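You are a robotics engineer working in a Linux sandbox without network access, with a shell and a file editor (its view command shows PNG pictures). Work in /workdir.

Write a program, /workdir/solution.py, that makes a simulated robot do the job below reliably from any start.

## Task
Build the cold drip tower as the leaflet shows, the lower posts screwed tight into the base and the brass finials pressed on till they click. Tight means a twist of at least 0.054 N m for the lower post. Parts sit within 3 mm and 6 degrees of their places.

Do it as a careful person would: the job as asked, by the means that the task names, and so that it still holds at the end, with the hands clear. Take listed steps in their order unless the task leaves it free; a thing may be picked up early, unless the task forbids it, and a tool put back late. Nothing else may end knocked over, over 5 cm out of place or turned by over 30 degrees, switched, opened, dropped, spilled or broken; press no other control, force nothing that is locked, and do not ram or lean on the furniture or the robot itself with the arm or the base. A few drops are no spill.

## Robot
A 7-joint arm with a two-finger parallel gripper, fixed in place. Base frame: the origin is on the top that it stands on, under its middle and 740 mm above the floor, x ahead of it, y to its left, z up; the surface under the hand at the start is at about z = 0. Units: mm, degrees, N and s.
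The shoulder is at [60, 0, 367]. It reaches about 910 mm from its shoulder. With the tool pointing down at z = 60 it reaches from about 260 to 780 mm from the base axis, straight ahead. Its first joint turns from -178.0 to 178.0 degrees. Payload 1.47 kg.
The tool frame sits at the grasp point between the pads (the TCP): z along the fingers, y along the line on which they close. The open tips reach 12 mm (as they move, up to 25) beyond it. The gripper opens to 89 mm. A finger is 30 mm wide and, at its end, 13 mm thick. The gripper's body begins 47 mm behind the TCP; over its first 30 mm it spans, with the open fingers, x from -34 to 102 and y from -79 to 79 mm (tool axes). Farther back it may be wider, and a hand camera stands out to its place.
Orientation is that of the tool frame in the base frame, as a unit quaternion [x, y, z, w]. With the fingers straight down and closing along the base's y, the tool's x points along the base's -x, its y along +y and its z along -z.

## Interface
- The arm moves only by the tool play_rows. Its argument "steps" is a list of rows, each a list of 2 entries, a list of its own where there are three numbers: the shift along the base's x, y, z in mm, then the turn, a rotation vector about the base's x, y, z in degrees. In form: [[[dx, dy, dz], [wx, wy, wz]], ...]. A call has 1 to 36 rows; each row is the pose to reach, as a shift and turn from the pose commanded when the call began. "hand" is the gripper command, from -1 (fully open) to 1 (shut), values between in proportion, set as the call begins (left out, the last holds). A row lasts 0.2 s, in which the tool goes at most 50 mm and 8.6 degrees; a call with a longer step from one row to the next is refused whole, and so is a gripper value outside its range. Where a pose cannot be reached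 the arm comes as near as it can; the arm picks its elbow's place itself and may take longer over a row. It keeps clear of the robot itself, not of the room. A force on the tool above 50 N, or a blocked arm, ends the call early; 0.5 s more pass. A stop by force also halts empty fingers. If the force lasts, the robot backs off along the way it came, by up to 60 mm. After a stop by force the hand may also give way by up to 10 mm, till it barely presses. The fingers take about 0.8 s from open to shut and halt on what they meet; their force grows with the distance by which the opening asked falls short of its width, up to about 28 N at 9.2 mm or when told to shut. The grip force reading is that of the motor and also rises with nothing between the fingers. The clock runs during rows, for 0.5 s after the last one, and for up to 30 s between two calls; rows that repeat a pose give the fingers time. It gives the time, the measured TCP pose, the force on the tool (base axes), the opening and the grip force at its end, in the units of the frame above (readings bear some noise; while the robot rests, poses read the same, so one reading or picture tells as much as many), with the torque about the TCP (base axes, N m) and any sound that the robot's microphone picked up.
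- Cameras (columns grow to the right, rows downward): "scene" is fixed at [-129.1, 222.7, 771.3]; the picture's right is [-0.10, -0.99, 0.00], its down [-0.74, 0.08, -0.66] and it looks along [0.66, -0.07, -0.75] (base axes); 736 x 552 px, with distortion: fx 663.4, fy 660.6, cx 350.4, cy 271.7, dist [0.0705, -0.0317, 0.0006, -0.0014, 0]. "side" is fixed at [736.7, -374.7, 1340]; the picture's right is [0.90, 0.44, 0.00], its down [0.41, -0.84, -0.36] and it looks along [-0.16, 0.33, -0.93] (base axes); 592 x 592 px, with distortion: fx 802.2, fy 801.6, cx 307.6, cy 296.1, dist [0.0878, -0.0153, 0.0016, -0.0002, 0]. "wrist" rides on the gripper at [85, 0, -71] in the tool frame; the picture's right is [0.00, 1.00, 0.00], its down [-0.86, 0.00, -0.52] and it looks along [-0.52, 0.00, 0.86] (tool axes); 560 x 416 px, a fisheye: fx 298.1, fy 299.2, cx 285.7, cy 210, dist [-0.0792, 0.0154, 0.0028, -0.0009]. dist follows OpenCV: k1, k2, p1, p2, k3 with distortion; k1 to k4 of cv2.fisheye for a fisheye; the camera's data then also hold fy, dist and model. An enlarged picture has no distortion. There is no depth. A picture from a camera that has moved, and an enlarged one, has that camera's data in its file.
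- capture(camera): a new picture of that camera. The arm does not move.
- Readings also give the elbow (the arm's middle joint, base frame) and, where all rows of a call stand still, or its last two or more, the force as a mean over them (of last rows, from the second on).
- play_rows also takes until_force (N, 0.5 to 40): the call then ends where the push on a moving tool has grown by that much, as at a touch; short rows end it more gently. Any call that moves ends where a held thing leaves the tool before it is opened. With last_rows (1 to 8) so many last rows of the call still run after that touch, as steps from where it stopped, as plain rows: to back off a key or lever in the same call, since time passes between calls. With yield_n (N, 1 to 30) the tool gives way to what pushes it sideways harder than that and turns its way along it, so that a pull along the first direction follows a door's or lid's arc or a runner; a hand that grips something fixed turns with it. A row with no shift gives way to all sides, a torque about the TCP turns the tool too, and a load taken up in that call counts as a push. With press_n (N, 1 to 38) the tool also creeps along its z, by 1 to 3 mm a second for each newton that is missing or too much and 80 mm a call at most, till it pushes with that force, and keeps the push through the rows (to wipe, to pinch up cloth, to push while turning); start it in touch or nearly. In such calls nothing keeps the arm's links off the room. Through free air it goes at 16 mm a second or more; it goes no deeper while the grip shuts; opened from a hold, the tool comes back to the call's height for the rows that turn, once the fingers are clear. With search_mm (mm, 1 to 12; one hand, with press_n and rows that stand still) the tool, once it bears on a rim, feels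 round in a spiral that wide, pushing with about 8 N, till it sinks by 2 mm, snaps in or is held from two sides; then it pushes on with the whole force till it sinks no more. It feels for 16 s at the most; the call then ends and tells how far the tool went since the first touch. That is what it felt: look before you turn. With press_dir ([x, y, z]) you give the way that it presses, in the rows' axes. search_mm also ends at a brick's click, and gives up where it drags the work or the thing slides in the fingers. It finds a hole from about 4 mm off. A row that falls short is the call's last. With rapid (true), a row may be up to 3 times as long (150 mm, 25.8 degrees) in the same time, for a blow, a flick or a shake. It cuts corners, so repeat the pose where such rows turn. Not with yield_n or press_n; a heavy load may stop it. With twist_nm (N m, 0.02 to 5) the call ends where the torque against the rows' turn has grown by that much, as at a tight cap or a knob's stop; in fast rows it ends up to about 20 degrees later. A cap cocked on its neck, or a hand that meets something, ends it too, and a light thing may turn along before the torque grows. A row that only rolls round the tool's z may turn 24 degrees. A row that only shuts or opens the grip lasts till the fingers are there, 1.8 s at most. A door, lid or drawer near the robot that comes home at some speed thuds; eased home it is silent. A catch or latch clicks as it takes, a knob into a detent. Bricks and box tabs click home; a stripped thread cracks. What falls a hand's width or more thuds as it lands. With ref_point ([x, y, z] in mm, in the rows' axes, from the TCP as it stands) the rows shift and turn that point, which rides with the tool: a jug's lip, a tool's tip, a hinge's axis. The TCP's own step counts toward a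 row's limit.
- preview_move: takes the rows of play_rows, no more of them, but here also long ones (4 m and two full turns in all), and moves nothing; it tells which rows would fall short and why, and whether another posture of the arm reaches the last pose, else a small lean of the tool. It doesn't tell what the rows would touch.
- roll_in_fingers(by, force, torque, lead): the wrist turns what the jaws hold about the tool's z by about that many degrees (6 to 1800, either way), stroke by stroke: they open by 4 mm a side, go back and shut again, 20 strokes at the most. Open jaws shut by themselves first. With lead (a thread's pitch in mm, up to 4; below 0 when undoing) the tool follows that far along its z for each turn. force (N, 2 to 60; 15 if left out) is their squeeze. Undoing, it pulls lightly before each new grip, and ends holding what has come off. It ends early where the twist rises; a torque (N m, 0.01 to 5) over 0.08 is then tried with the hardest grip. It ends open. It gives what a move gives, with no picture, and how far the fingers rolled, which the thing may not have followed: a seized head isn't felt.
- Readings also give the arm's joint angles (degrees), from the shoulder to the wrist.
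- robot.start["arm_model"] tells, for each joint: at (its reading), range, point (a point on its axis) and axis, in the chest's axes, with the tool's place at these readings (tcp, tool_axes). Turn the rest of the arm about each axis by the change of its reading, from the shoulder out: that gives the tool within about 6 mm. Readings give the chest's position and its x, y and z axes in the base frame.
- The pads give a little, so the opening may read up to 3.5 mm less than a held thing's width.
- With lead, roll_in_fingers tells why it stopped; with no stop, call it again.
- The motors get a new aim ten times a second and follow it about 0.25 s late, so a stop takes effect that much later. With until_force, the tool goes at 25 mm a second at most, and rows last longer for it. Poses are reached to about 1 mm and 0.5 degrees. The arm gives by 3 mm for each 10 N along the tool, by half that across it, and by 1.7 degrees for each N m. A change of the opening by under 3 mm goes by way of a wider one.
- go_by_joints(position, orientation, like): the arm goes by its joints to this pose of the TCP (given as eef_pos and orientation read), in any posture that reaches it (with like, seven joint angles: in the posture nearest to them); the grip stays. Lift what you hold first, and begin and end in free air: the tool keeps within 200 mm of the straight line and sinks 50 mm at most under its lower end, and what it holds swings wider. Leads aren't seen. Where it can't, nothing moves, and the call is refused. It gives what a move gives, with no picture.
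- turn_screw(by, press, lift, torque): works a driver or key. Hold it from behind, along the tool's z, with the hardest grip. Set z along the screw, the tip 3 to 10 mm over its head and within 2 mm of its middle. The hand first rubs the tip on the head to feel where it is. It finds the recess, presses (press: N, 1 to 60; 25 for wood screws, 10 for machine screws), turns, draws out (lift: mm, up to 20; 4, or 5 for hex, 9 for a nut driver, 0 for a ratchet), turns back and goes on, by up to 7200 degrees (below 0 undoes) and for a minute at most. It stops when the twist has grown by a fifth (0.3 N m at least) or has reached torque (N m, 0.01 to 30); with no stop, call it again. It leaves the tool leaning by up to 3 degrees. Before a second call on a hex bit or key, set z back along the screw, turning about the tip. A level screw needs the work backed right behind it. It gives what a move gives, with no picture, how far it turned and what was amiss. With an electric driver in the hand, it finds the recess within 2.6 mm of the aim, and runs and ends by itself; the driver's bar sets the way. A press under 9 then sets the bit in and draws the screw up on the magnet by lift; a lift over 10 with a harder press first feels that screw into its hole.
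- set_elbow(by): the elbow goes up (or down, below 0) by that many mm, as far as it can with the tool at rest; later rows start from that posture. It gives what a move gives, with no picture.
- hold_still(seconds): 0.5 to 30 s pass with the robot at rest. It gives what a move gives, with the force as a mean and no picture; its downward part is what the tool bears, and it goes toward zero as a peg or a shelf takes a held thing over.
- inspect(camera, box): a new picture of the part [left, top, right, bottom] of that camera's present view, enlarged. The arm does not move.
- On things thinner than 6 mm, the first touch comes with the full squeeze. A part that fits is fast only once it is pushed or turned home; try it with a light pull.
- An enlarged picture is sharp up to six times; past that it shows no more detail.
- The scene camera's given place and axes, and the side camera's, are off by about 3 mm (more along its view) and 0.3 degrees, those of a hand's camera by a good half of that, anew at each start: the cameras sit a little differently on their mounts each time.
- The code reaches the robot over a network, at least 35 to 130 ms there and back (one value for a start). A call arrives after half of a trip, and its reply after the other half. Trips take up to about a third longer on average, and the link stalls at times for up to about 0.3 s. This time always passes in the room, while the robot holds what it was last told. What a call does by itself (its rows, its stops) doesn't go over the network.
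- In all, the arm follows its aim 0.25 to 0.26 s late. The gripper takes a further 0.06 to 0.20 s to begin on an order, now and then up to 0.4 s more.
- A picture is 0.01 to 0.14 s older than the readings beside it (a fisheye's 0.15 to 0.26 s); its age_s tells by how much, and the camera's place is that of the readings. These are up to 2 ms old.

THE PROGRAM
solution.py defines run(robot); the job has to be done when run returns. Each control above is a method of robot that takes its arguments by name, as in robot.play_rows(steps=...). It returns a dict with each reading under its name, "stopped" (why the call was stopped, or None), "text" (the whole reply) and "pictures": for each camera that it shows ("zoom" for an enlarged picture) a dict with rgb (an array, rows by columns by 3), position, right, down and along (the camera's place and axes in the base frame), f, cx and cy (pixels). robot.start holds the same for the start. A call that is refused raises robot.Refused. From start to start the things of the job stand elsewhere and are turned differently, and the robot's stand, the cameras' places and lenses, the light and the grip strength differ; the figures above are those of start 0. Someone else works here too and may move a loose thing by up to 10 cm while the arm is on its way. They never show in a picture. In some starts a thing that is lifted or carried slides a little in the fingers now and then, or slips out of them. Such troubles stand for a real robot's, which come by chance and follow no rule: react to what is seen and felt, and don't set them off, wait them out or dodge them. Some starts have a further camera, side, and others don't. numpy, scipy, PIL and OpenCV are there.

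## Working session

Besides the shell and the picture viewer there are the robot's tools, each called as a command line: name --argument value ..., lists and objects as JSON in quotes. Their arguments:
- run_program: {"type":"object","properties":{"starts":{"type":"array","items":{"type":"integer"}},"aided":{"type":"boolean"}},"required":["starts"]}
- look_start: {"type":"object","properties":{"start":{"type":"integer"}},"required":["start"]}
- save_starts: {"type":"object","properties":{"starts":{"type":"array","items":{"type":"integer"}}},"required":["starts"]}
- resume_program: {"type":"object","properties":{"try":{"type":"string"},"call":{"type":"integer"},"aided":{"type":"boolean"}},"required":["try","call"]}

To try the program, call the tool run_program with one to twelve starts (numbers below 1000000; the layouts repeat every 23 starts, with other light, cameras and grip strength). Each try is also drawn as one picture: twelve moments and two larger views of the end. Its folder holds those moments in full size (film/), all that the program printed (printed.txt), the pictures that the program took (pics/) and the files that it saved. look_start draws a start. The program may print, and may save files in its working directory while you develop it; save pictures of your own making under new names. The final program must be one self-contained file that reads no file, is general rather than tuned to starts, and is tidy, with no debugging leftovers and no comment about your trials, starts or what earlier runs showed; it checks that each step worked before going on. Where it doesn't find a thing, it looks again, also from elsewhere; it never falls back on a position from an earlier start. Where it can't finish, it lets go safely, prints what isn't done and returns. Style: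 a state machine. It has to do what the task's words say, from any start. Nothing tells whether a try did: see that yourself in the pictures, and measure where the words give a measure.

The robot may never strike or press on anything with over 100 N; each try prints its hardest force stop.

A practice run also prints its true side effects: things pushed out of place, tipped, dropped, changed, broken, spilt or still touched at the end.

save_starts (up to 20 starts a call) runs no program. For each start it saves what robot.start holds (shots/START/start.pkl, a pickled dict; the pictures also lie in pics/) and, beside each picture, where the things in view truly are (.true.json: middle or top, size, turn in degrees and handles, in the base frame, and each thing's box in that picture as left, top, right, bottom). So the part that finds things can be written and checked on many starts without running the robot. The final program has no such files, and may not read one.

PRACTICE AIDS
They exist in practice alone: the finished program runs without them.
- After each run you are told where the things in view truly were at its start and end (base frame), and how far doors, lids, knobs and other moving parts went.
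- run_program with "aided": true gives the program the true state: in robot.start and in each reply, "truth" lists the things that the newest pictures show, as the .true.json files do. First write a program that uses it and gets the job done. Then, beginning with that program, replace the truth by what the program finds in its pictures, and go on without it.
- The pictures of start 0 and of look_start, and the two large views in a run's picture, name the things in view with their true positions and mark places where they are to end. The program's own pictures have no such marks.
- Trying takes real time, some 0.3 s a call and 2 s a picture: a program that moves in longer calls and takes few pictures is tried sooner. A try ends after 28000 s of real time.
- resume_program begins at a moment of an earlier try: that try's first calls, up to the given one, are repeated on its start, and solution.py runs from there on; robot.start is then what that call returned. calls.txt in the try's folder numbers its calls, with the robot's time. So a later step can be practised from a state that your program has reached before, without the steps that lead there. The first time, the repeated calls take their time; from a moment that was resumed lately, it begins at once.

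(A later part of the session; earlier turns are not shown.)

```bash
cd /workdir; cat src/4_machine.py
```

```text
# ------------------------------------------------------------------------------------------------
# The job
# ------------------------------------------------------------------------------------------------

# Where the hand's camera goes and what it looks at, from the foot of the base.
BASE_VIEWS = [((-120, 0, 290), (0, 0, 20)), ((60, -130, 260), (0, 0, 20)), ((40, 140, 280), (0, 0, 20))]
SURVEY_VIEWS = [((-140, -30, 390), (-240, 30, 0)), ((-200, 230, 390), (-250, 180, 0)),
                ((0, 230, 390), (0, 180, 0)), ((180, 210, 390), (250, 180, 0)),
                ((200, -30, 390), (260, 20, 0)), ((30, -50, 390), (0, 40, 0))]
TOWER_SPACE = np.array([[-90, -90, 100], [90, 90, 330]])
SEAT_SEARCH = [0 * Z, 0 * Z, *1.3 * circle(6)[[0, 2, 4, 1, 3, 5]], *2.6 * circle(8)]
SETBACKS_PER_STEP = 10
THREAD_LEAD = 1.25


class Setback(Exception):
    """Something did not go as planned."""


def eased(pose_at, step, swing):
    """Runs of poses from pose_at(0) to pose_at(1) that start and end gently, within a row's limits."""
    shares = np.linspace(0, 1, 41)
    poses = [pose_at(share) for share in shares]
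    moves = norm(np.reshape([twist(a, b) for a, b in zip(poses, poses[1:])], (-1, 2, 3)), axis=2)
    effort = np.r_[0, np.cumsum(np.max(moves / [step, swing], 1) + 1e-6)]
    runs = int(effort[-1] / 23) + 1
    time = np.linspace(0, 1, int(1.5 * effort[-1] / runs) + 3)[1:]
    return [[pose_at(share) for share in
             np.interp((run + time ** 2 * (3 - 2 * time)) * effort[-1] / runs, effort, shares)]
            for run in range(runs)]


class Arm:
    """The robot's controls in terms of poses."""

    def __init__(self, robot):
        self.robot, self.lens, self.width = robot, Lens(), None
        self.read(robot.start)
        self.aim = self.tool
        self.fisheye = robot.start["pictures"]["wrist"]
        self.camera = inv(self.tool) @ View(self.fisheye, self.lens).given

    def read(self, reply):
        self.tool = shift(reply["eef_pos"])
        self.tool[:3, :3] = Rotation.from_quat(reply["orientation"]).as_matrix()
        self.posture, self.opening = np.array(reply["joint angles"]), reply["opening"]
        self.stopped, self.text = reply.get("stopped"), reply.get("text", "")

    def call(self, control, **arguments):
        try:
            reply = getattr(self.robot, control)(**arguments)
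        except self.robot.Refused as refusal:
            raise Setback(f"{control} was refused: {refusal}") from None
        if "eef_pos" in reply:
            self.read(reply)
        return reply

    def holds(self):
        return self.width is not None and abs(self.opening - self.width + 1) < 4

    def moved(self, goal, may_touch=False):
        """Checks how the last call ended, and tells whether that was at a touch."""
        self.aim = self.tool if self.stopped else goal
        if self.width is not None and not self.holds():
            raise Setback("the part left the fingers")
        if self.stopped and not (may_touch and "as much as was asked" in self.stopped):
            raise Setback(self.stopped)
        return bool(self.stopped)

    def play(self, poses, **options):
        steps = [twist(self.aim, pose).reshape(2, 3).tolist() for pose in poses]
        self.call("play_rows", steps=steps, **options)
        return self.moved(poses[-1], "until_force" in options)

    def line(self, goal, step=25):
        start, change = self.aim, twist(self.aim, goal)
        for poses in eased(lambda share: twisted(start, share * change), step, 6):
            self.play(poses)

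    def feel(self, goal, force, step=2.5):
        """Goes slowly to the goal, or till it meets that force. Tells whether it did."""
        change = twist(self.aim, goal)
        count = min(36, 1 + int(norm(change[:3]) / step))
        return self.play([twisted(self.aim, change * (i + 1) / count) for i in range(count)], until_force=force)

    def swing(self, posture):
        goal = link_poses(posture)[-1]
        self.call("go_by_joints", position=goal[:3, 3].tolist(), like=posture.tolist(),
                  orientation=Rotation.from_matrix(goal[:3, :3]).as_quat().tolist())
        self.moved(goal)

    def travel(self, route):
        for stance, by_rows in route:
            if by_rows:
                self.line(stance.tool, 30)
            else:
                self.swing(stance.posture)

    def open(self, opening):
        self.width = None
        self.play([self.aim] * 2, hand=float(np.clip(1 - 2 * opening / FULL_OPENING, -1, 1)))

    def shut(self, width):
        """Shuts the fingers, and tells whether they met something of that width."""
        self.play([self.aim] * 4, hand=1)
        self.width = width
        if not self.holds():
            self.width = None
        return self.holds()

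    def roll(self, degrees, torque):
        """Screws the post between the fingers, and tells whether the twist rose to the torque."""
        self.width = None
        self.call("roll_in_fingers", by=degrees, torque=torque, force=15, lead=THREAD_LEAD * np.sign(degrees))
        self.aim = self.tool
        return "rose to the torque" in self.text

    def look(self, target, radius):
        """A sharp view, from the hand's camera, of what lies within the radius of the target."""
        self.call("hold_still", seconds=0.8)
        lens, (height, width) = self.fisheye, self.fisheye["rgb"].shape[:2]
        local = transform(inv(self.tool @ self.camera), target)
        angle = np.radians(angle_between(local, Z))
        angle *= 1 + np.dot(lens["dist"], angle ** np.array([2, 4, 6, 8]))
        half = np.clip(lens["f"] * np.arctan(radius / norm(local)), 36, height / 2 - 1)
        middle = np.clip(lens["f"] * angle * unit(local[:2]) + [lens["cx"], lens["cy"]],
                         half, [width - half, height - half])
        reply = self.call("inspect", camera="wrist", box=[int(edge) for edge in (*middle - half, *middle + half)])
        return View(reply["pictures"]["zoom"], self.lens, self.tool, self.opening)

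    def overview(self):
        height, width = self.robot.start["pictures"]["scene"]["rgb"].shape[:2]
        return View(self.call("inspect", camera="scene", box=[0, 0, width, height])["pictures"]["zoom"], Lens())


class Builder:
    """The state machine. Each state is a method that returns the next, or None at the end."""

    def __init__(self, robot):
        self.arm, self.scene = Arm(robot), None
        self.index, self.setbacks, self.tight = None, Counter(), set()
        self.body = self.plan = self.hold = self.places = None
        self.aside, self.last_seen = False, None

    def run(self):
        state = self.find_board
        while state:
            try:
                state = state()
            except Setback as setback:
                print(f"Setback in {state.__name__}: {setback}")
                self.setbacks[self.index] += 1
                state = self.recover if self.setbacks[self.index] <= SETBACKS_PER_STEP else self.give_up

    # Helpers

    @property
    def step(self):
        return STEPS[self.index]

    def seat_of(self, index):
        """Where the part of that step belongs: upright, on its support as that was seen to stand."""
        step, base = STEPS[index], self.scene.base
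        support = self.scene.placed.get(step.support, base)
        seat = shift(step.offset)
        if step.support is not None:
            seat[:3, 3] += self.nominal_foot(step.support)
            seat[:2, 3] = base.local(transform(support.pose, step.offset.clip(0) + step.entry * Z))[:2]
        return base.pose @ seat

    def nominal_foot(self, index):
        return 0 * Z if index is None else STEPS[index].offset + self.nominal_foot(STEPS[index].support)

    def missing(self):
        return list((Counter(step.shape for step in STEPS)
                     - Counter(body.shape for body in self.scene.parts())).elements())

    def obstacles(self):
        return self.scene.obstacles(self.body if self.arm.holds() else None)

    def go(self, stance, opening=None):
        """Takes the arm to the stance, with what it holds, and there sets the fingers' opening."""
        balls = hand_balls(self.arm.opening)
        if self.arm.holds():
            balls = np.r_[balls, carried(self.hold, self.body.shape.skin)]
        route = stance and plan_route(self.arm.posture, stance, balls, self.obstacles(), self.arm.holds())
        if not route:
            raise Setback("there is no clear way")
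        self.arm.travel(route)
        if opening and abs(opening - self.arm.opening) > 3:
            self.arm.open(opening)

    def view_from(self, eye, target, radius):
        self.go(plan_view(eye, target, self.arm.camera, self.obstacles(), self.arm.posture), FULL_OPENING)
        return self.arm.look(target, radius)

    def views_of(self, layout, radius):
        return [self.view_from(*transform(self.scene.base.pose, pair), radius) for pair in layout]

    def views_round(self, target, radius, height=290, spread=120, count=3):
        eyes = target + height * Z + spread * circle(count) @ self.scene.base.pose[:3, :3].T * [-1, -1, 0]
        return [self.view_from(eye, target, radius) for eye in eyes]

    def take_stock(self, views, regions):
        """Brings the list of loose parts up to date with the views."""
        scene = self.scene
        finder = Finder(views, scene, scene.inlays + list(scene.placed.values()))
        for body in list(scene.loose):
            if sum(view.shows(body) > 0.7 for view in views) >= 2 and not finder.confirms(body):
                scene.loose.remove(body)
            else:
                finder.account_for(body)
        for region in regions:
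            scene.loose += finder.find(self.missing(), region)

    def withdraw(self):
        """Takes the open fingers off the part."""
        arm = self.arm
        way = retreat(arm.aim, arm.opening, self.scene.obstacles())
        for pose in way or [shift(-60 * arm.aim[:3, 2]) @ arm.aim]:
            arm.line(pose, 12 if pose is (way or [pose])[0] else 35)

    def see_hold(self):
        """Looks how the part lies in the fingers now."""
        arm, shape = self.arm, self.body.shape
        expected = arm.tool @ self.hold
        view = arm.look(Body(shape, expected).centre, 1.1 * shape.size + 10)
        score, body = find_held(shape, expected, arm.tool, view)
        if not arm.holds() or score < HELD_SCORE:
            raise Setback("the part is not seen in the fingers")
        self.hold = inv(arm.tool) @ body.pose

    # States

    def find_board(self):
        """Finds the board in the scene camera, and failing that from other places as well."""
        arm, views = self.arm, []
        for bearing in (None, -15, -55, 25):
            if bearing is not None:
                arm.line(shift(max(0, 330 - arm.aim[2, 3]) * Z) @ arm.aim)
                lookout = turn(Z, bearing) @ shift([400, 0, 330]) @ turn(Y, 160) @ turn(Z, 180)
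                arm.swing(stance_for(lookout, STAND, arm.posture).posture)
                views.append(arm.look(transform(lookout, 350 * Z - 70 * X), 270))
            views.append(arm.overview())
            score, base = find_board(views)
            if score > 0.45:
                self.scene = Scene(base)
                return self.survey
        raise Setback("the board is not to be seen")

    def survey(self):
        """Measures the base, learns how the hand's camera sits, and finds all that is on the table."""
        scene, lens = self.scene, self.arm.lens
        close, wide = self.views_of(BASE_VIEWS, 110), self.views_of(SURVEY_VIEWS, 225)
        lens.board_colour = board_colour(wide, scene.base)
        base = measure_base(scene, close, wide)
        if base is None:
            self.scene = None
            raise Setback("the base is not where it seemed to be")
        leaflet = find_leaflet(wide, base)
        self.scene = Scene(base, leaflet, find_cloth(wide, base, leaflet))
        self.take_stock(wide + close, [WORK_SPACE])
        return self.choose

    def choose(self):
        """Picks the leaflet's next step, a part for it, and a way to bring that to its seat."""
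        scene, arm = self.scene, self.arm
        self.index = next((i for i in range(len(STEPS)) if i not in scene.placed), None)
        if self.index is None:
            return self.review
        shape, self.aside = self.step.shape, False
        bodies = [body for body in scene.loose if body.shape is shape]
        if not bodies:
            raise Setback(f"no {shape.name} has been found")
        seat = turned_places(shape, self.seat_of(self.index) @ shift(self.step.short * Z))
        choices = [(plan_transfer(body, seat, scene.obstacles(body), arm.posture), body) for body in bodies]
        choices = [choice for choice in choices if choice[0]]
        if not choices:
            return self.make_way
        self.plan, self.body = min(choices, key=lambda choice: choice[0].cost)
        self.places = seat
        return self.approach

    def make_way(self):
        """Sets the part down so that it can be gripped better, or else moves a neighbour aside."""
        scene, self.aside = self.scene, True
        self.setbacks[self.index] += 1
        part = next(body for body in scene.loose if body.shape is self.step.shape)
        options = [(part, False)] if part.shape in STEADY else []
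        options += [(part, True)] if part.axis[2] < 0.8 else []
        seat = self.seat_of(self.index)[:3, 3]
        for body in sorted(scene.loose, key=lambda b: min(norm(b.centre - part.centre), norm(b.centre - seat))):
            options += [(body, body.shape not in STEADY)] if body is not part and len(options) < 5 else []
        for self.body, lying in options if self.setbacks[self.index] <= SETBACKS_PER_STEP else ():
            self.places = spare_places(self.body, scene, lying)
            self.plan = plan_transfer(self.body, self.places, scene.obstacles(self.body), self.arm.posture)
            if self.plan:
                return self.approach
        self.last_seen = part.centre
        raise Setback(f"the {part.shape.name} cannot be gripped")

    def approach(self):
        """Goes to just short of the part, and looks whether it still is where it was seen."""
        body, plan, others = self.body, self.plan, self.scene.obstacles(self.body)
        self.last_seen = body.centre
        if self.arm.opening > plan.grip.opening:
            self.arm.open(plan.grip.opening)
        self.go(plan.hover, plan.grip.opening)
        view = self.arm.look(body.centre, 1.15 * body.shape.size + 10)
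        if not still_there(body, view, others):
            self.scene.loose.remove(body)
            raise Setback(f"the {body.shape.name} is not where it was seen")
        return self.grasp

    def grasp(self):
        arm, body, plan = self.arm, self.body, self.plan
        tool = body.pose @ inv(plan.hold)
        way = retreat(tool, plan.grip.opening, self.scene.obstacles())
        if not way:
            return self.choose
        arm.line(way[0], 35)
        if arm.feel(tool, 5, 5):
            raise Setback(f"the fingers met something on their way to the {body.shape.name}")
        if not arm.shut(plan.grip.width):
            arm.open(plan.grip.opening)
            raise Setback(f"the fingers missed the {body.shape.name}")
        landing = transform(inv(arm.tool), tool[:3, 3])
        self.hold = shift(landing * [1, 0, 1]) @ plan.hold
        return self.lift

    def lift(self):
        arm, body = self.arm, self.body
        balls = np.r_[hand_balls(arm.opening), carried(self.hold, body.shape.skin)]
        directions = [Z, body.axis * np.sign(body.axis[2]), *leaning_axes(Z, 30, 8), *leaning_axes(Z, 75, 8)]
        way, _ = way_out(arm.aim, balls, self.obstacles(), directions, 40)
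        arm.line(shift(way) @ arm.aim, 10)
        return self.carry

    def carry(self):
        """Brings the part to just over its place, and there looks how it lies in the fingers."""
        arm, height = self.arm, 35 if self.aside else self.step.entry - self.step.short + 22
        for _ in range(3):
            self.last_seen = transform(arm.tool, 0 * Z)
            put = best_put(self.body, self.hold, arm.opening, self.places, self.obstacles(), arm.posture)
            if not put:
                break
            place = put.tool @ self.hold
            self.go(stance_after(put, shift(height * Z) @ put.tool, self.obstacles()))
            self.see_hold()
            tool = place @ inv(self.hold)
            if np.abs(twist(put.tool, tool)).max() < 8 and tool_costs(
                    tool[None], hand_balls(arm.opening + 6), self.obstacles(), 0)[0] < np.inf:
                self.place = place
                return self.set_down if self.aside else self.seat
        raise Setback(f"the {self.body.shape.name} cannot be brought to its place as it is held")

    def seat(self):
        """Lowers the part into its seat; where it lands on the rim, tries again all round."""
        arm, step = self.arm, self.step
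        beyond = 0 if step.shape is FILTER else 3.5
        for attempt, offset in enumerate(SEAT_SEARCH):
            goal = shift(offset) @ self.place @ inv(self.hold)
            arm.line(shift((step.entry - step.short + 4) * Z) @ goal, 10)
            touched = arm.feel(shift(-beyond * Z) @ goal, 4)
            if touched and attempt == 0 and self.height_over_place() > 2:
                self.see_hold()
            if self.height_over_place() < 2 or step.shape is FINIAL and self.height_over_place() < 6:
                return {LOWER: self.screw, FINIAL: self.press}.get(step.shape, self.release)
        raise Setback(f"the {step.shape.name} does not go into its seat")

    def height_over_place(self):
        return (self.arm.tool @ self.hold)[2, 3] - self.place[2, 3]

    def press(self):
        """Presses the finial on till it clicks."""
        arm = self.arm
        for force in (8, 14, 22, None):
            if "snap" in arm.text or "click" in arm.text:
                return self.release
            if force:
                arm.feel(shift(-(5 + force / 3) * Z) @ arm.aim, force, 1.5)
        if self.height_over_place() > 1.5:
            raise Setback("the finial does not click")
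        return self.release

    def screw(self):
        """Screws the lower post in till it is tight, holding it from straight above."""
        arm, scene = self.arm, self.scene
        post = Body(LOWER, self.place)
        if angle_between(self.hold[:3, 2], -Z) > 2 or norm(transform(self.hold, 90 * Z)[:2]) > 1.5:
            self.let_go(post)
            self.go(plan_screwing(post, scene.obstacles(), arm.posture), 28)
            arm.feel(shift(-60 * Z) @ arm.aim, 5, 5)
        else:
            self.settle(post)
        if not any(arm.roll(1500, 0.08) for _ in range(2)) or not any(arm.roll(90, 0.11) for _ in range(2)):
            raise Setback("the post does not come tight")
        post.pose = self.seat_of(self.index)
        self.withdraw()
        return self.verify

    def settle(self, body):
        """Notes that the part now stands there on its own."""
        self.scene.loose.remove(self.body)
        self.scene.loose.append(body)
        self.body, self.last_seen = body, body.centre

    def let_go(self, body):
        self.arm.open(self.arm.opening + 9)
        self.settle(body)
        self.withdraw()

    def release(self):
        self.let_go(Body(self.step.shape, self.place @ shift(-self.step.short * Z)))
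        return self.verify

    def verify(self):
        """Looks whether the part sits in its seat: from here, and in doubt from all round."""
        body, scene = self.body, self.scene
        views = [self.arm.look(body.centre, 1.15 * body.shape.size + 10)]
        if not is_seated(body, views, scene.obstacles(body)):
            views += self.views_round(body.centre, body.shape.size + 25, 200, 190)
            if not is_seated(body, views, scene.obstacles(body)):
                scene.loose.remove(body)
                raise Setback(f"the {body.shape.name} does not sit in its seat")
        scene.loose.remove(body)
        scene.placed[self.index] = body
        return self.choose

    def set_down(self):
        """Sets the part down on the board and lets go of it."""
        arm = self.arm
        goal = self.place @ inv(self.hold)
        arm.line(shift(8 * Z) @ goal, 10)
        arm.feel(shift(-6 * Z) @ goal, 2)
        self.let_go(Body(self.body.shape, arm.tool @ self.hold))
        return self.search

    def search(self):
        """Looks round where a part was last seen, and over the whole table if any is still missing."""
        scene = self.scene
        if self.last_seen is not None:
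            spot = scene.base.local(self.last_seen) * [1, 1, 0]
            region = np.clip(spot + [[-140, -140, -99], [140, 140, 199]], *WORK_SPACE)
            self.take_stock(self.views_round(transform(scene.base.pose, spot + 20 * Z), 150), [region])
        if self.missing():
            self.take_stock(self.views_of(SURVEY_VIEWS, 225), [WORK_SPACE])
        if self.missing() and scene.placed:
            tower = transform(scene.base.pose, 120 * Z)
            self.take_stock(self.views_round(tower, 170, 230, 230, 4), [WORK_SPACE, TOWER_SPACE])
        self.last_seen = None
        return self.choose

    def recover(self):
        """After a setback: frees the hand without harm, then looks at the table afresh."""
        arm, scene = self.arm, self.scene
        if scene is None or scene.unseen:
            return self.find_board
        if arm.holds():
            self.aside, self.last_seen = True, None
            for lying in (self.body.shape not in STEADY, True):
                self.places = spare_places(self.body, scene, lying)
                if best_put(self.body, self.hold, arm.opening, self.places, self.obstacles(), arm.posture):
                    return self.lift
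            self.lower_anywhere()
        elif arm.width is not None:
            arm.width, self.last_seen = None, transform(arm.tool, 0 * Z)
            scene.loose.remove(self.body)
        if clearance(carried(arm.aim, hand_balls(arm.opening)), scene.obstacles()) < 10:
            self.withdraw()
        return self.search

    def lower_anywhere(self):
        """Lowers what the hand holds till it bears on something, and lets go."""
        while self.arm.aim[2, 3] > 0 and not self.arm.feel(shift(-100 * Z) @ self.arm.aim, 3):
            pass
        self.let_go(Body(self.body.shape, self.arm.tool @ self.hold))

    def review(self):
        return self.finish

    def finish(self):
        print("The tower is built.")

    def give_up(self):
        """Lets go safely and tells what is left."""
        try:
            if self.arm.holds():
                self.lower_anywhere()
        except Setback as setback:
            print(f"The hand could not be cleared: {setback}")
        placed = self.scene.placed if self.scene else {}
        print("Not done:", ", ".join(step.shape.name for i, step in enumerate(STEPS) if i not in placed))


def run(robot):
    Builder(robot).run()
```

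```bash
cd /workdir; sed -n 1,300p src/2_vision.py
```

```text
# ------------------------------------------------------------------------------------------------
# Vision
# ------------------------------------------------------------------------------------------------


def ramp(values, low, high):
    return np.clip((values - low) / (high - low), 0, 1)


def sample(image, pixels):
    """The image's values at the pixels (rows of points), and zero outside it."""
    pixels = np.clip(pixels, -9, 9999).astype(np.float32)
    return cv2.remap(image, pixels[..., 0], pixels[..., 1], cv2.INTER_LINEAR)


def fill(image, pixels, value):
    hull = cv2.convexHull((8 * pixels + 0.5).astype(np.int32).reshape(-1, 2))
    cv2.fillConvexPoly(image, hull, value, cv2.LINE_8, 3)


def grown(mask, radius):
    return cv2.dilate(mask, cv2.getStructuringElement(cv2.MORPH_ELLIPSE, (2 * radius + 1,) * 2))


def silhouette(body, view, size=None, zoom=1, offset=0):
    """An image of the body with 1 + its material in each pixel, and 0 round it."""
    image = np.zeros(size or view.size, np.uint8)
    pixels, depths = view.project(transform(body.pose, body.shape.circles))
    pixels, depths = pixels * zoom + offset, depths.mean(1)
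    for i, material in sorted(body.shape.bands, key=lambda band: -depths[band[0]] - depths[band[0] + 1]):
        fill(image, pixels[i:i + 2], 1 + material)
    if body.shape in (WIDE, NARROW):
        fill(image, 0.4 * (pixels[0] + pixels[-2]) + 0.2 * pixels[[0, -2]].mean((0, 1)), 0)
    return image


class Lens:
    """What is learnt about a camera: how it sits on its mount, and the board's colour in it."""

    def __init__(self):
        self.mount, self.board_colour = np.eye(4), None


class View:
    """An enlarged picture, which has no distortion."""

    def __init__(self, picture, lens, tool=None, opening=None):
        self.image = cv2.GaussianBlur(picture["rgb"].astype(np.float32), (0, 0), 0.8)
        self.size = self.image.shape[:2]
        self.focal, self.middle = picture["f"], np.array([picture["cx"], picture["cy"]])
        self.lens, self.given = lens, shift(picture["position"])
        left, _, right = np.linalg.svd(np.column_stack([picture[k] for k in ("right", "down", "along")]))
        self.given[:3, :3] = left @ right
        fingers = np.zeros(self.size, np.uint8)
        for side in (1, -1) if tool is not None else ():
            lever = [0, side * (opening / 2 + 36), fingertip(opening) - 60]
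            corners = np.r_[finger_corners(opening, side), [lever + 9 * X, lever - 9 * X]]
            fill(fingers, self.project(transform(tool, corners))[0], 1)
        self.free = 1 - grown(fingers, int(self.focal / 100) + 1).astype(np.float32)

    @property
    def camera(self):
        return self.given @ self.lens.mount

    @property
    def eye(self):
        return self.camera[:3, 3]

    def project(self, points):
        """The pixels and the depths of the points."""
        camera = self.camera
        local = (points - camera[:3, 3]) @ camera[:3, :3]
        return self.focal * local[..., :2] / np.maximum(local[..., 2:], 1) + self.middle, local[..., 2]

    def at(self, image, points):
        return sample(image, self.project(points)[0])

    def pixel_size(self, point):
        return max(self.project(point)[1], 1) / self.focal

    def shows(self, body):
        """The share of the body that is in the picture and not behind the fingers."""
        return self.at(self.free, transform(body.pose, body.shape.skin[None, :, :3])).mean()

    def tints(self):
        """How much lighter, redder and yellower than the board each pixel is, as logarithms."""
        red, green, blue = cv2.split(np.log((self.image + 3) / (self.lens.board_colour + 3)).astype("f"))
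        return green, red - green, green - blue

    def paleness(self):
        """How much each pixel looks like paper or cloth, with what is printed on it."""
        _, warm, yellow = self.tints()
        pale = ramp(-warm - 0.5 * yellow, 0.03, 0.12) * self.free
        return cv2.morphologyEx(pale, cv2.MORPH_CLOSE, np.ones((int(self.focal / 24) * 2 + 1,) * 2))

    def materials(self):
        """How much each pixel looks like brass, walnut, glass, and steel or ceramic."""
        light, warm, yellow = self.tints()
        brass = ramp(yellow - 0.9 * warm, 0.15, 0.27) * ramp(warm, -0.16, -0.08) * ramp(yellow, 0.05, 0.2)
        tinted = ramp(yellow - 1.8 * warm, 0.05, 0.13)
        glass = ramp(-warm, 0.04, 0.1) * tinted * (1 - brass) * ramp(light, -1.3, -0.9)
        pale = ramp(-warm, 0.05, 0.1) * (1 - tinted) * ramp(yellow - 1.8 * warm, -0.16, -0.08)
        coarse = cv2.resize(self.image[..., 1], None, fx=120 / self.focal, fy=120 / self.focal)
        around = cv2.resize(cv2.medianBlur(coarse.astype(np.uint8), 17), self.size[::-1]) + 3.0
        reddish = 1.5 * warm - yellow - 0.15 * light + 0.4 * np.log(around / (self.image[..., 1] + 3)).clip(0)
        walnut = ramp(reddish, 0.17, 0.27) * ramp(-light, 0.1, 0.3) * (1 - np.maximum(pale, brass + glass))
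        walnut = walnut.astype("f")
        return cv2.merge([brass, walnut, glass, pale]) * self.free[..., None]


Edges = namedtuple("Edges", "points slopes offsets strengths pixel")


def find_edges(view, body, others, reach):
    """The picture's strongest edges across each visible point of the body's contour.

    offsets are in pixels; slopes tell how many pixels the contour moves as its point moves.
    """
    camera, eye, pixel = view.camera, view.eye, view.pixel_size(body.centre)
    points, directions = body.shape.contour(body.local(eye), 5 * pixel)
    points, directions = transform(body.pose, points), directions @ body.pose[:3, :3].T
    seen = view.at(view.free, points[None])[0] > 0.99
    sight = unit(body.centre - eye)
    for other in others:
        in_line = norm(np.cross(other.centre - eye, sight)) < other.shape.size + body.shape.size
        if in_line and other is not body and getattr(other.shape, "material", GLASS) != GLASS:
            seen &= ~other.shape.hides(other.local(points - 0.5 * sight), other.local(eye))
    if seen.sum() < 12:
        return None
    points, directions = points[seen], directions[seen]
    pixels, depths = view.project(points)
    along = unit(view.project(points + 0.1 * directions)[0] - pixels)
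    across = along[:, ::-1] * [1, -1]
    slopes = np.c_[view.focal * across, -np.sum(across * (pixels - view.middle), 1)] / depths[:, None]
    steps = np.arange(-int(reach / pixel) - 4, int(reach / pixel) + 5)
    lines = pixels[:, None] + steps[:, None] * across[:, None]
    profile = sum(sample(view.image, lines + aside * along[:, None]) for aside in (-1.5, 0, 1.5)) / 3
    change = norm(profile[:, 2:] - profile[:, :-2], axis=2)
    before, peak, after = change[:, :-2], change[:, 1:-1], change[:, 2:]
    contrast = np.where((peak > before) & (peak >= after), peak, 0) / (profile[:, 2:-2].mean(2) + 25)
    offsets = steps[2:-2] + np.clip(0.5 * (before - after) / np.minimum(before - 2 * peak + after, -1e-6), -1, 1)
    best = np.argsort(-contrast, 1)[:, :6]
    contrast, offsets = np.take_along_axis(contrast, best, 1), np.take_along_axis(offsets, best, 1)
    return Edges(points, slopes @ camera[:3, :3].T, offsets, contrast ** 2 / (contrast ** 2 + 0.06 ** 2), pixel)


def edge_score(body, views, others=()):
    """The share of the body's contour that lies on edges of the pictures."""
    shares, counts = [0], [1e-9]
    for edges in filter(None, (find_edges(view, body, others, 1) for view in views)):
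        slack = np.hypot(0.9, 0.3 / edges.pixel)
        shares.append(np.max(edges.strengths * np.exp(-0.5 * (edges.offsets / slack) ** 2), 1).mean())
        counts.append(len(edges.points) * edges.pixel)
    return np.average(shares, weights=counts)


def slide(body, views, others, reach):
    """Shifts the body, by reach at most along each of its axes, to where most edges lie under it."""
    offsets = lattice(*[np.linspace(-r, r, 2 * int(r / (1 + r / 12)) + 1) for r in reach]).reshape(-1, 3)
    offsets, votes = offsets @ body.pose[:3, :3].T, 0
    for edges in filter(None, (find_edges(view, body, others, 0.8 * max(reach)) for view in views)):
        span = np.arange(-40, 41) * max(reach) / 40 / edges.pixel
        misses = (edges.offsets[..., None] - span) / np.hypot(0.8, 0.5 / edges.pixel)
        table = np.max(edges.strengths[..., None] * np.exp(-0.5 * misses ** 2), 1).astype("f")
        columns = (edges.slopes @ offsets.T) / span[41] + 40
        rows = np.broadcast_to(np.arange(len(table))[:, None], columns.shape)
        votes = votes + edges.pixel * sample(table, np.stack([columns, rows], -1)).sum(0)
    body.pose = shift(offsets[np.argmax(votes - 1e-3 * norm(offsets, axis=1))]) @ body.pose


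def fit(body, views, spread, others=(), reaches=(3, 1.5, 0.8), axes=None, lens=None):
    """Moves the body till its contour lies on the pictures' edges.

    spread is how far it may be off, along and about the axes (its own, if none are given).
    With a lens, that camera's place on its mount is fitted along with the body.
    """
    axes = (body.pose if axes is None else axes)[:3, :3]
    stiffness = 1 / np.r_[spread, [2, 2, 2, 0.2, 0.2, 0.2] if lens else [1e-4] * 6] ** 2
    total = np.r_[np.zeros(6), twist(np.eye(4), lens.mount) if lens else np.zeros(6)]
    for reach in reaches:
        found = []
        for view in views:
            edges = find_edges(view, body, others, 1.5 * reach)
            if edges:
                columns = [sign * np.c_[edges.slopes @ base,
                                        np.radians(np.cross(edges.points - pivot, edges.slopes)) @ base]
                           for sign, pivot, base in ((1, body.centre, axes), (-1, view.eye, view.camera[:3, :3]))]
                trust = min(1, 40 / len(edges.points)) / (0.35 ** 2 + (0.2 / edges.pixel) ** 2)
                found.append((edges, np.hstack(columns), trust))
        change = np.zeros(12)
        for k in range(8):
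            matrix, pull = np.diag(stiffness), -stiffness * total
            for edges, slopes, trust in found:
                width = max(0.7, 0.5 * 0.85 ** k * reach / edges.pixel)
                votes = edges.strengths * np.exp(-0.5 * ((edges.offsets - (slopes @ change)[:, None]) / width) ** 2)
                weights = trust / (votes.sum(1) + 0.15)
                matrix = matrix + slopes.T @ (slopes * (weights * votes.sum(1))[:, None])
                pull = pull + slopes.T @ (weights * np.sum(votes * edges.offsets, 1))
            change = np.linalg.solve(matrix, pull)
        total += change
        middle = shift(body.shape.height / 2 * Z)
        body.pose = twisted(body.pose @ middle, np.r_[axes @ change[:3], axes @ change[3:6]]) @ inv(middle)
        if lens:
            lens.mount = twisted(np.eye(4), total[6:])


def align_holes(body, views):
    """Turns a base or shelf about its axis till its three holes lie on those in the pictures."""
    eye = views[0].eye
    if body.shape is not BASE and body.local(eye)[2] < 0:
        body.pose = body.pose @ shift(body.shape.height * Z) @ turn(Y, 180)
    poses = body.pose @ turn(Z, np.arange(-60, 60, 1.0))
    inner, outer = (transform(poses, (body.shape.holes[:3, None] + radius * circle(12)).reshape(-1, 3))
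                    for radius in (2.5, 6))
    contrast = 0
    for view in views:
        steps = np.log((view.at(view.image, inner) + 10) / (view.at(view.image, outer) + 10))
        contrast = contrast + np.sum(np.minimum(norm(steps, axis=2), 0.6) * (view.at(view.free, outer) > 0.99), 1)
    body.pose = poses[np.argmax(contrast)]


def leaning_axes(axis, lean, count):
    """Directions all round the axis, leaning from it by that angle."""
    across = np.eye(3)[np.argmin(np.abs(axis))]
    spokes = circle(count) @ frame(0 * Z, axis, across)[:3, :3].T
    return list(np.cos(np.radians(lean)) * axis + np.sin(np.radians(lean)) * spokes)


ALL_AXES = [Z, -Z] + [axis for lean in range(18, 180, 18)
                      for axis in leaning_axes(Z, lean, 2 + int(16 * np.sin(np.radians(lean))))]
Match = namedtuple("Match", "score body")
FAIR, GOOD = 0.5, 0.68
CLOSE_SCORE = {BRASS: 0.3, WALNUT: 0.3, GLASS: 0.22, PALE: 0.3}
HELD_SCORE = SEATED_SCORE = 0.2


def best_of(matches):
    return max(matches, key=lambda match: match.score, default=Match(0, None))


class Finder:
    """Looks for parts in several views at once, by the colours that no known thing accounts for."""

    def __init__(self, views, scene, known):
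        self.views, self.scene, self.known = views, scene, []
        self.evidence = [view.materials() for view in views]
        self.valid = [cv2.merge([view.free] * 3 + [view.free * scene.wood_mask(view)]) for view in views]
        for body in known:
            self.account_for(body)

    def account_for(self, body):
        self.known.append(body)
        for view, evidence, valid in zip(self.views, self.evidence, self.valid):
            if view.shows(body) > 0:
                margin = 1 + int(1.5 / view.pixel_size(body.centre))
                covered = grown(silhouette(body, view), margin) > 0
                in_front = evidence[covered]
                in_front[:, body.shape.materials] = 0
                valid[covered] *= in_front

    def seeds(self, shape, region, count):
        """The places in the region where most of the shape's materials gather in all views."""
        step = np.clip(shape.radius / 2.5, 4, 10)
        grid = lattice(*[np.arange(low, high, step) for low, high in np.transpose(region)])
        points = transform(self.scene.base.pose, grid.reshape(len(grid), -1, 3))
        votes, seen = 0, 0
        for view, evidence, valid in zip(self.views, self.evidence, self.valid):
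            votes = votes + view.at((evidence * valid)[..., shape.materials].max(2), points)
            seen = seen + view.at(np.maximum(valid[..., shape.material], 0.5 * view.free), points)
        share = ramp(votes / np.maximum(seen, 1.8), 0.5, 0.9).ravel()
        points = points.reshape(-1, 3)
        lit = np.flatnonzero(share)
        share[lit] *= clearance(np.c_[points[lit], 0 * lit][:, None], self.scene.fixtures) > 1
        blur = np.array([shape.radius, shape.radius, shape.height / 2]) / step / 1.8
        share = ndimage.gaussian_filter(share.reshape(grid.shape[:3]), blur, mode="constant").ravel()
        for _ in range(count):
            best = np.argmax(share)
            if share[best] < 0.1:
                break
            yield points[best]
            share[norm((points - points[best]) * [1, 1, 0.4], axis=1) < 1.3 * shape.radius + 12] = 0

    def sweep(self, shape, centre, axes, reach):
        """For each axis, the body within reach of the centre whose silhouettes suit the colours best."""
        scale = min(shape.size / (12 if len(axes) > 20 else 20), shape.radius / 3)
        half, play = int(1.3 * shape.size / scale) + 3, int(1.5 * reach / scale) + 1
        span = np.arange(fft.next_fast_len(2 * (half + play) + 1, real=True)) - half - play
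        offsets = lattice(*[np.linspace(-reach, reach, 15)] * 3).reshape(225, 15, 3)
        bodies = [posed(shape, centre, axis) for axis in axes]
        scores, count = np.zeros((len(axes), 225, 15), "f"), 1e-6
        for view, evidence, valid in zip(self.views, self.evidence, self.valid):
            if view.shows(bodies[0]) < 0.3:
                continue
            middle, zoom = view.project(centre)[0], view.pixel_size(centre) / scale
            pixels = lattice(span, span)[..., ::-1] / zoom + middle
            patch = (0.3 + (sample(evidence, pixels) - 0.3) * sample(valid, pixels))[..., shape.materials]
            labels = np.array([silhouette(body, view, (2 * half + 1,) * 2, zoom, half - zoom * middle)
                               for body in bodies])
            rims = np.array([(grown(label, 2) > 0) & (label == 0) for label in labels])
            area = np.count_nonzero(labels, axis=(1, 2), keepdims=True).astype("f")
```

```bash
cd /workdir; sed -n 300,600p src/2_vision.py
```

```text
            area = np.count_nonzero(labels, axis=(1, 2), keepdims=True).astype("f")
            layers = [(patch[..., i], (labels == 1 + m) / area) for i, m in enumerate(shape.materials)]
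            layers.append((patch.max(2), rims / -rims.sum((1, 2), "f", keepdims=True)))
            spectrum = sum(fft.rfft2(layer) * fft.rfft2(kernels, layer.shape).conj() for layer, kernels in layers)
            places = (view.project(centre + offsets)[0] - middle) * zoom + play
            scores += [sample(fits, places) for fits in fft.irfft2(spectrum, patch.shape[:2])]
            count += 1
        matches = [Match(score.max() / count, posed(shape, centre + offsets.reshape(-1, 3)[score.argmax()], axis))
                   for score, axis in zip(scores, axes)]
        return sorted(matches, key=lambda match: -match.score)

    def colour_score(self, body):
        """How much more of the body's materials there is inside its silhouettes than round them."""
        shape, sums = body.shape, np.zeros(5)
        for view, evidence, valid in zip(self.views, self.evidence, self.valid):
            if view.shows(body) > 0:
                pixel = view.pixel_size(body.centre)
                labels = silhouette(body, view)
                inside = np.nonzero(labels)
                own = (*inside, labels[inside] - 1)
                rim = grown(labels, 1 + int(3.5 / pixel)) > 0
                rim = (*np.nonzero(rim & (grown(labels, int(1 / pixel)) == 0)), shape.material)
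                sums += pixel ** 2 * np.array([evidence[own] @ valid[own], valid[own].sum(), len(own[0]),
                                               evidence[rim] @ valid[rim], valid[rim].sum()])
        return sums[0] / max(sums[1], 0.5 * sums[2], 1) - sums[3] / max(sums[4], 1)

    def gap_under(self, body):
        return clearance(body.skin, self.scene.supports + self.known)

    def judge(self, body):
        """The body's score: by its colours and edges, less where it floats or sinks into something."""
        body.views, gap = [view for view in self.views if view.shows(body) > 0.3], self.gap_under(body)
        score = 0.4 * self.colour_score(body) + 0.6 * edge_score(body, body.views, self.known)
        score += 0.08 * (body.shape.material == GLASS)
        return Match(score - 0.03 * max(0, -gap - 1.5) - 0.08 * ramp(gap, 3, 9), body)

    def refine(self, body, leeway):
        """The body set exactly, with its axis turned by about leeway at most, and its score."""
        shape, matches = body.shape, []
        for lean in (9, 5) if leeway > 5 else ():
            axes = [body.axis] + leaning_axes(body.axis, lean, 6)
            body = self.sweep(shape, body.centre, axes, shape.size / 5)[0].body
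        body = self.sweep(shape, body.centre, [body.axis], max(4, shape.size / 8))[0].body
        views = [view for view in self.views if view.shows(body) > 0.3]
        across = max(3, shape.radius / 12)
        reach = (across, across, max(5, shape.size / 3.5))
        for _ in range(2 if views else 0):
            slide(body, views, self.known, reach)
            if len(shape.holes):
                fit(body, views, [2, 2, 2, leeway, leeway, 1], self.known, (3, 1.5))
                align_holes(body, views)
            fit(body, views, [2, 2, 2, leeway, leeway, 3], self.known, (3, 1.5, 0.8)[leeway < 1:])
            matches.append(self.judge(body))
            gap = self.gap_under(body)
            if not 2 < abs(gap) < 15:
                break
            sight = np.mean([unit(view.eye - body.centre) for view in views], 0)
            body, reach = Body(shape, shift(-gap * sight / sight[2]) @ body.pose), (2, 2, 2)
        return best_of(matches)

    def confirms(self, body):
        """Whether the body is where it was thought to be; if so, its pose is set afresh."""
        score, fresh = self.refine(body, leeway_of(body))
        if score > FAIR and norm(fresh.centre - body.centre) < 5:
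            body.pose, body.views = fresh.pose, fresh.views
        return body.pose is fresh.pose

    def standing(self, shape, seed):
        """The shape's best poses near the seed on its foot or on its head. The first is likelier."""
        matches = []
        for score, body in self.sweep(shape, seed, [Z, -Z], 0.7 * shape.size):
            if score > 0.3 and (body.axis[2] > 0 or not len(shape.holes)):
                level = self.refine(body, 0.1)
                if not level.body:
                    continue
                askew = Body(shape, level.body.pose)
                fit(askew, level.body.views, [2, 2, 2, 5, 5, 1], self.known)
                matches += [Match(level.score + 0.02 + 0.01 * body.axis[2], level.body), self.judge(askew)]
        return matches

    def lying(self, shape, seed):
        """The shape's best poses near the seed on its side."""
        matches = self.sweep(shape, seed, leaning_axes(Z, shape.resting_lean, 30), 0.7 * shape.size)
        other_way = next(m for m in matches if angle_between(m.body.axis, matches[0].body.axis) > 60)
        return [self.refine(body, 4) for score, body in (matches[0], other_way) if score > 0.35]

    def leaning(self, shape, seed):
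        """The shape's best poses near the seed, whichever way it points."""
        matches, tried = [], []
        for score, body in self.sweep(shape, seed, ALL_AXES, 0.7 * shape.size):
            if score > 0.35 and len(tried) < 4 and all(angle_between(body.axis, a) > 40 for a in tried):
                tried.append(body.axis)
                matches.append(self.refine(body, 10))
        return matches

    def find(self, shapes, region):
        """As many of the shapes as can be found in the region, which is measured from the base."""
        wanted, found = Counter(shapes), []

        def accept(body):
            wanted[body.shape] -= 1
            found.append(body)
            self.account_for(body)

        for group in ((WIDE, NARROW), (GROUNDS, WATER, CARAFE), (LOWER, UPPER), (LID,),
                      (SPREADER, FILTER), (VALVE,), (FINIAL,)):
            doubtful, count = [], sum(wanted[shape] for shape in group)
            for seed in self.seeds(group[0], region, count + 5) if count else ():
                here = []
                for poses in (self.standing, self.lying, self.leaning):
                    here += [match for shape in group if wanted[shape] for match in poses(shape, seed)]
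                    if best_of(here).score > GOOD:
                        accept(best_of(here).body)
                        break
                else:
                    doubtful += here
            for score, body in sorted(doubtful, key=lambda match: -match.score):
                if score > FAIR and wanted[body.shape] and self.judge(body).score > FAIR:
                    accept(body)
        return found


def leeway_of(body):
    """How far a body's axis may be off: hardly at all where it stands on a flat end."""
    return 0.1 if abs(body.axis[2]) > 0.9998 else 4


def still_there(body, view, others):
    """Whether a close view shows the body where it was seen before; if so, its pose is set afresh."""
    leeway, fresh = leeway_of(body), Body(body.shape, body.pose)
    fit(fresh, [view], [1.5, 1.5, 1.5, leeway, leeway, 1], others)
    if edge_score(fresh, [view], others) < CLOSE_SCORE[body.shape.material]:
        return False
    body.views.append(view)
    fit(fresh, body.views, [2, 2, 2, leeway, leeway, 1], others, (1.5, 0.8))
    body.pose = fresh.pose
    return edge_score(fresh, [view], others) > 0.8 * CLOSE_SCORE[body.shape.material]


def find_held(shape, expected, tool, view):
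    """The part in the fingers: about as expected, or else slid and swung between the pads."""
    body = Body(shape, expected)
    fit(body, [view], [0.4, 0.2, 0.4, 0.2, 0.3, 0.3], (), (1.5, 0.8), tool)
    matches = [Match(edge_score(body, [view]) + 0.08, body)]
    pads = tool @ shift(12 * Z)
    for slide, swing in itertools.product((0, 4, 9), (0, -8, 8, -18, 18)):
        body = Body(shape, shift(-slide * Z) @ pads @ turn(Y, swing) @ inv(pads) @ expected)
        fit(body, [view], [3, 0.3, 3, 0.5, 6, 1.5], (), (4, 2, 0.8), tool)
        matches.append(Match(edge_score(body, [view]), body))
    return best_of(matches)


def is_seated(body, views, others):
    """Whether the views show the body in the seat where it was left; if so, its pose is set afresh."""
    fresh = Body(body.shape, body.pose)
    fit(fresh, views, [0.5, 0.5, 0.7, 0.4, 0.4, 0.5], others, (1.5, 0.8))
    seated = edge_score(fresh, views, others) > SEATED_SCORE and norm(fresh.centre - body.centre) < 2.2
    if seated:
        body.pose = fresh.pose
    return seated


def measure_base(scene, close, wide):
    """The base's exact pose, or None. The camera's place on its mount is fitted along with it."""
    rough, lens = scene.base, close[0].lens
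    centre = Finder(close, scene, []).sweep(BASE, rough.centre, [Z], 35)[0].body.centre
    base = Body(BASE, shift(centre - rough.centre) @ rough.pose)
    fit(base, close, [6, 6, 6, 0.1, 0.1, 1], (), (8, 4, 2))
    align_holes(base, close)
    fit(base, close + wide, [3, 3, 3, 0.1, 0.1, 2], (), (3, 2, 1.2, 0.8, 0.8), lens=lens)
    return base if edge_score(base, close) > FAIR else None


def find_board(views):
    """The base's rough pose, from the row of three dark discs on the pale board, and its score."""
    step, origin = 6, np.array([-400.0, -1000.0, 30.0])
    ground = origin + step * lattice(range(270), range(334), [0])[:, :, 0]
    total, count = 0, 1e-6
    for view in views:
        red, green, blue = cv2.split(view.at(view.image, ground) + 3)
        wooden = ramp(red / blue, 1.15, 1.3) * (red > green) * view.at(view.free, ground)
        usual = np.sum(green * wooden) / (wooden.sum() + 1)
        total, count = total + wooden * np.log(green / (usual + 1)), count + wooden
    shade = (total / np.maximum(count, 1)).astype("f")
    places = step * lattice(range(-74, 75), range(-74, 75), [0])[:, :, 0]
    best = Match(-1, None)
    for angle in range(-180, 180, 2):
        local = (places @ turn(Z, angle)[:3, :3])[..., :2]
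        board = np.all((local > BOARD[0, :2]) & (local < [BOARD[1, 0], 150]), -1)
        discs = np.min([norm(local - at, axis=-1) for at in [(0, 0)] + SHELF_OFFSETS], 0) < 73
        kernel = (board & ~discs) / np.sum(board & ~discs) - discs / discs.sum()
        scores = cv2.filter2D(shade, -1, kernel.astype("f"), borderType=cv2.BORDER_CONSTANT)
        if scores.max() > best.score:
            foot = ground.reshape(-1, 3)[np.argmax(scores)] - 18 * Z
            best = Match(scores.max(), Body(BASE, shift(foot) @ turn(Z, angle)))
    return best


def board_colour(views, base):
    points = transform(base.pose, lattice(*[np.linspace(*span, 50) for span in BOARD.T[:2]], [0])[:, :, 0])
    return np.median(np.concatenate([v.at(v.image, points)[v.at(v.free, points) > 0.99] for v in views]), 0)


def find_leaflet(views, base):
    """The pose of the middle of the leaflet's lower edge: x along that edge, z up the sheet."""
    papers = [view.paleness() for view in views]
    best = np.array([-170.0, 290, 0])
    for reach, inset in (([130, 70, 20], 16), ([30, 14, 4], 7), ([8, 4, 1], 3)):
        trials = best + reach * lattice(*[np.linspace(-1, 1, 11)] * 3).reshape(-1, 3)
        poses = (base.pose @ shift(trials * [1, 1, 0] + (TABLE[1, 2] + 5) * Z) @ turn(Z, trials[:, 2])
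                 @ turn(X, -LEAFLET_LEAN))
        score = 0
        for sign in (1, -1):
            half, low = LEAFLET_WIDTH / 2 - sign * inset, sign * inset
            border = np.r_[np.linspace([-half, 0, low], [half, 0, low], 30),
                           lattice([-half, half], [0], np.linspace(low, 150, 8)).reshape(-1, 3)]
            points = transform(poses, border)
            score = score + sign * sum(view.at(paper, points).sum(1) for view, paper in zip(views, papers))
        best = trials[np.argmax(score)]
    return poses[np.argmax(score)]


def find_cloth(views, base, leaflet):
    """Balls that fill the heap of pale cloth on the table."""
    step = 6
    ground = lattice(np.arange(BOARD[0, 0], TABLE[1, 0], step), np.arange(BOARD[0, 1], TABLE[1, 1], step),
                     [TABLE[1, 2] + 4])[:, :, 0]
    points = transform(base.pose, ground)
    pale, seen = 0, 1e-6
    for view in views:
        pale = pale + view.at(view.paleness(), points)
        seen = seen + view.at(view.free, points)
    beside = np.abs(transform(inv(leaflet), points)[..., 0]) > LEAFLET_WIDTH / 2 + 30
    cloth = beside & (pale / seen > 0.7) & (ground[..., 1] > BOARD[1, 1])
    depth = step * ndimage.distance_transform_edt(cloth | beside & (seen < 0.5) & (ground[..., 1] > 330))
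    wide = ndimage.binary_propagation(depth > 45, mask=depth > 16)
    depth, balls = depth * (wide & cloth), []
    while depth.max() > 0:
        radius, centre = depth.max(), points.reshape(-1, 3)[np.argmax(depth)]
        balls.append(Body(Block((0, 0, 0), radius), shift(centre + radius / 4 * Z)))
        depth[norm(points - centre, axis=-1) + depth < radius + 14] = 0
    return balls


class Scene:
    """What is known about the table: the fixed things, the loose parts and the tower so far."""

    def __init__(self, base, leaflet=None, cloth=()):
        at = base.pose
        self.base, self.cloth, self.loose, self.placed = base, list(cloth), [], {}
        self.table, self.board = box(at, TABLE), box(at, BOARD)
        holders = [holder(at, *measures) for measures in HOLDERS]
        self.supports = [base, self.table, self.board, *holders, *[box(at, rail) for rail in RAILS]]
        self.fixtures = [*self.supports, box(at, WALL), box(at, WALL_SHELF), *STAND, *cloth]
        self.unseen = leaflet is None
        if self.unseen:
            self.leaflet = box(at, UNSEEN_BACK)
            self.fixtures.append(box(at, UNSEEN_FRONT))
        else:
            self.leaflet = box(leaflet, [(-LEAFLET_WIDTH / 2, 0, -5), (LEAFLET_WIDTH / 2, 60, LEAFLET_HEIGHT)])
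        self.fixtures.append(self.leaflet)
        self.inlays = [base, *holders[:6], holder(at @ shift(10.5 * Z), 0, 0, 29, 0, 0.5, PALE),
                       *[holder(at @ shift(19.5 * Z), x, y, 6.3, 4.3, 0.5, BRASS) for x, y, _ in CORNERS]]

    def parts(self, *left_out):
        return [body for body in self.loose + list(self.placed.values()) if body not in left_out]

    def obstacles(self, *left_out):
        return self.fixtures + self.parts(*left_out)

    def wood_mask(self, view):
        """1 where the view has bare wood behind the parts, so that pale ones stand out."""
        signs = lattice([-1, 1], [-1, 1], [-1, 1]).reshape(-1, 3)
        table, pale = np.zeros(view.size, np.uint8), np.zeros(view.size, np.uint8)
        for block in [self.table, self.leaflet, STAND[0], *self.cloth]:
            half = block.shape.half + block.shape.rounding * 0.8
            corners = transform(block.pose, signs * half)
            lines = np.linspace(corners[:, None], corners[None], 24).reshape(-1, 3)
            pixels, depths = view.project(lines)
            if np.any(depths > 60):
                fill(table if block is self.table else pale, pixels[depths > 60], 1)
        return 1 - grown(np.maximum(1 - table, pale), 3)
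```

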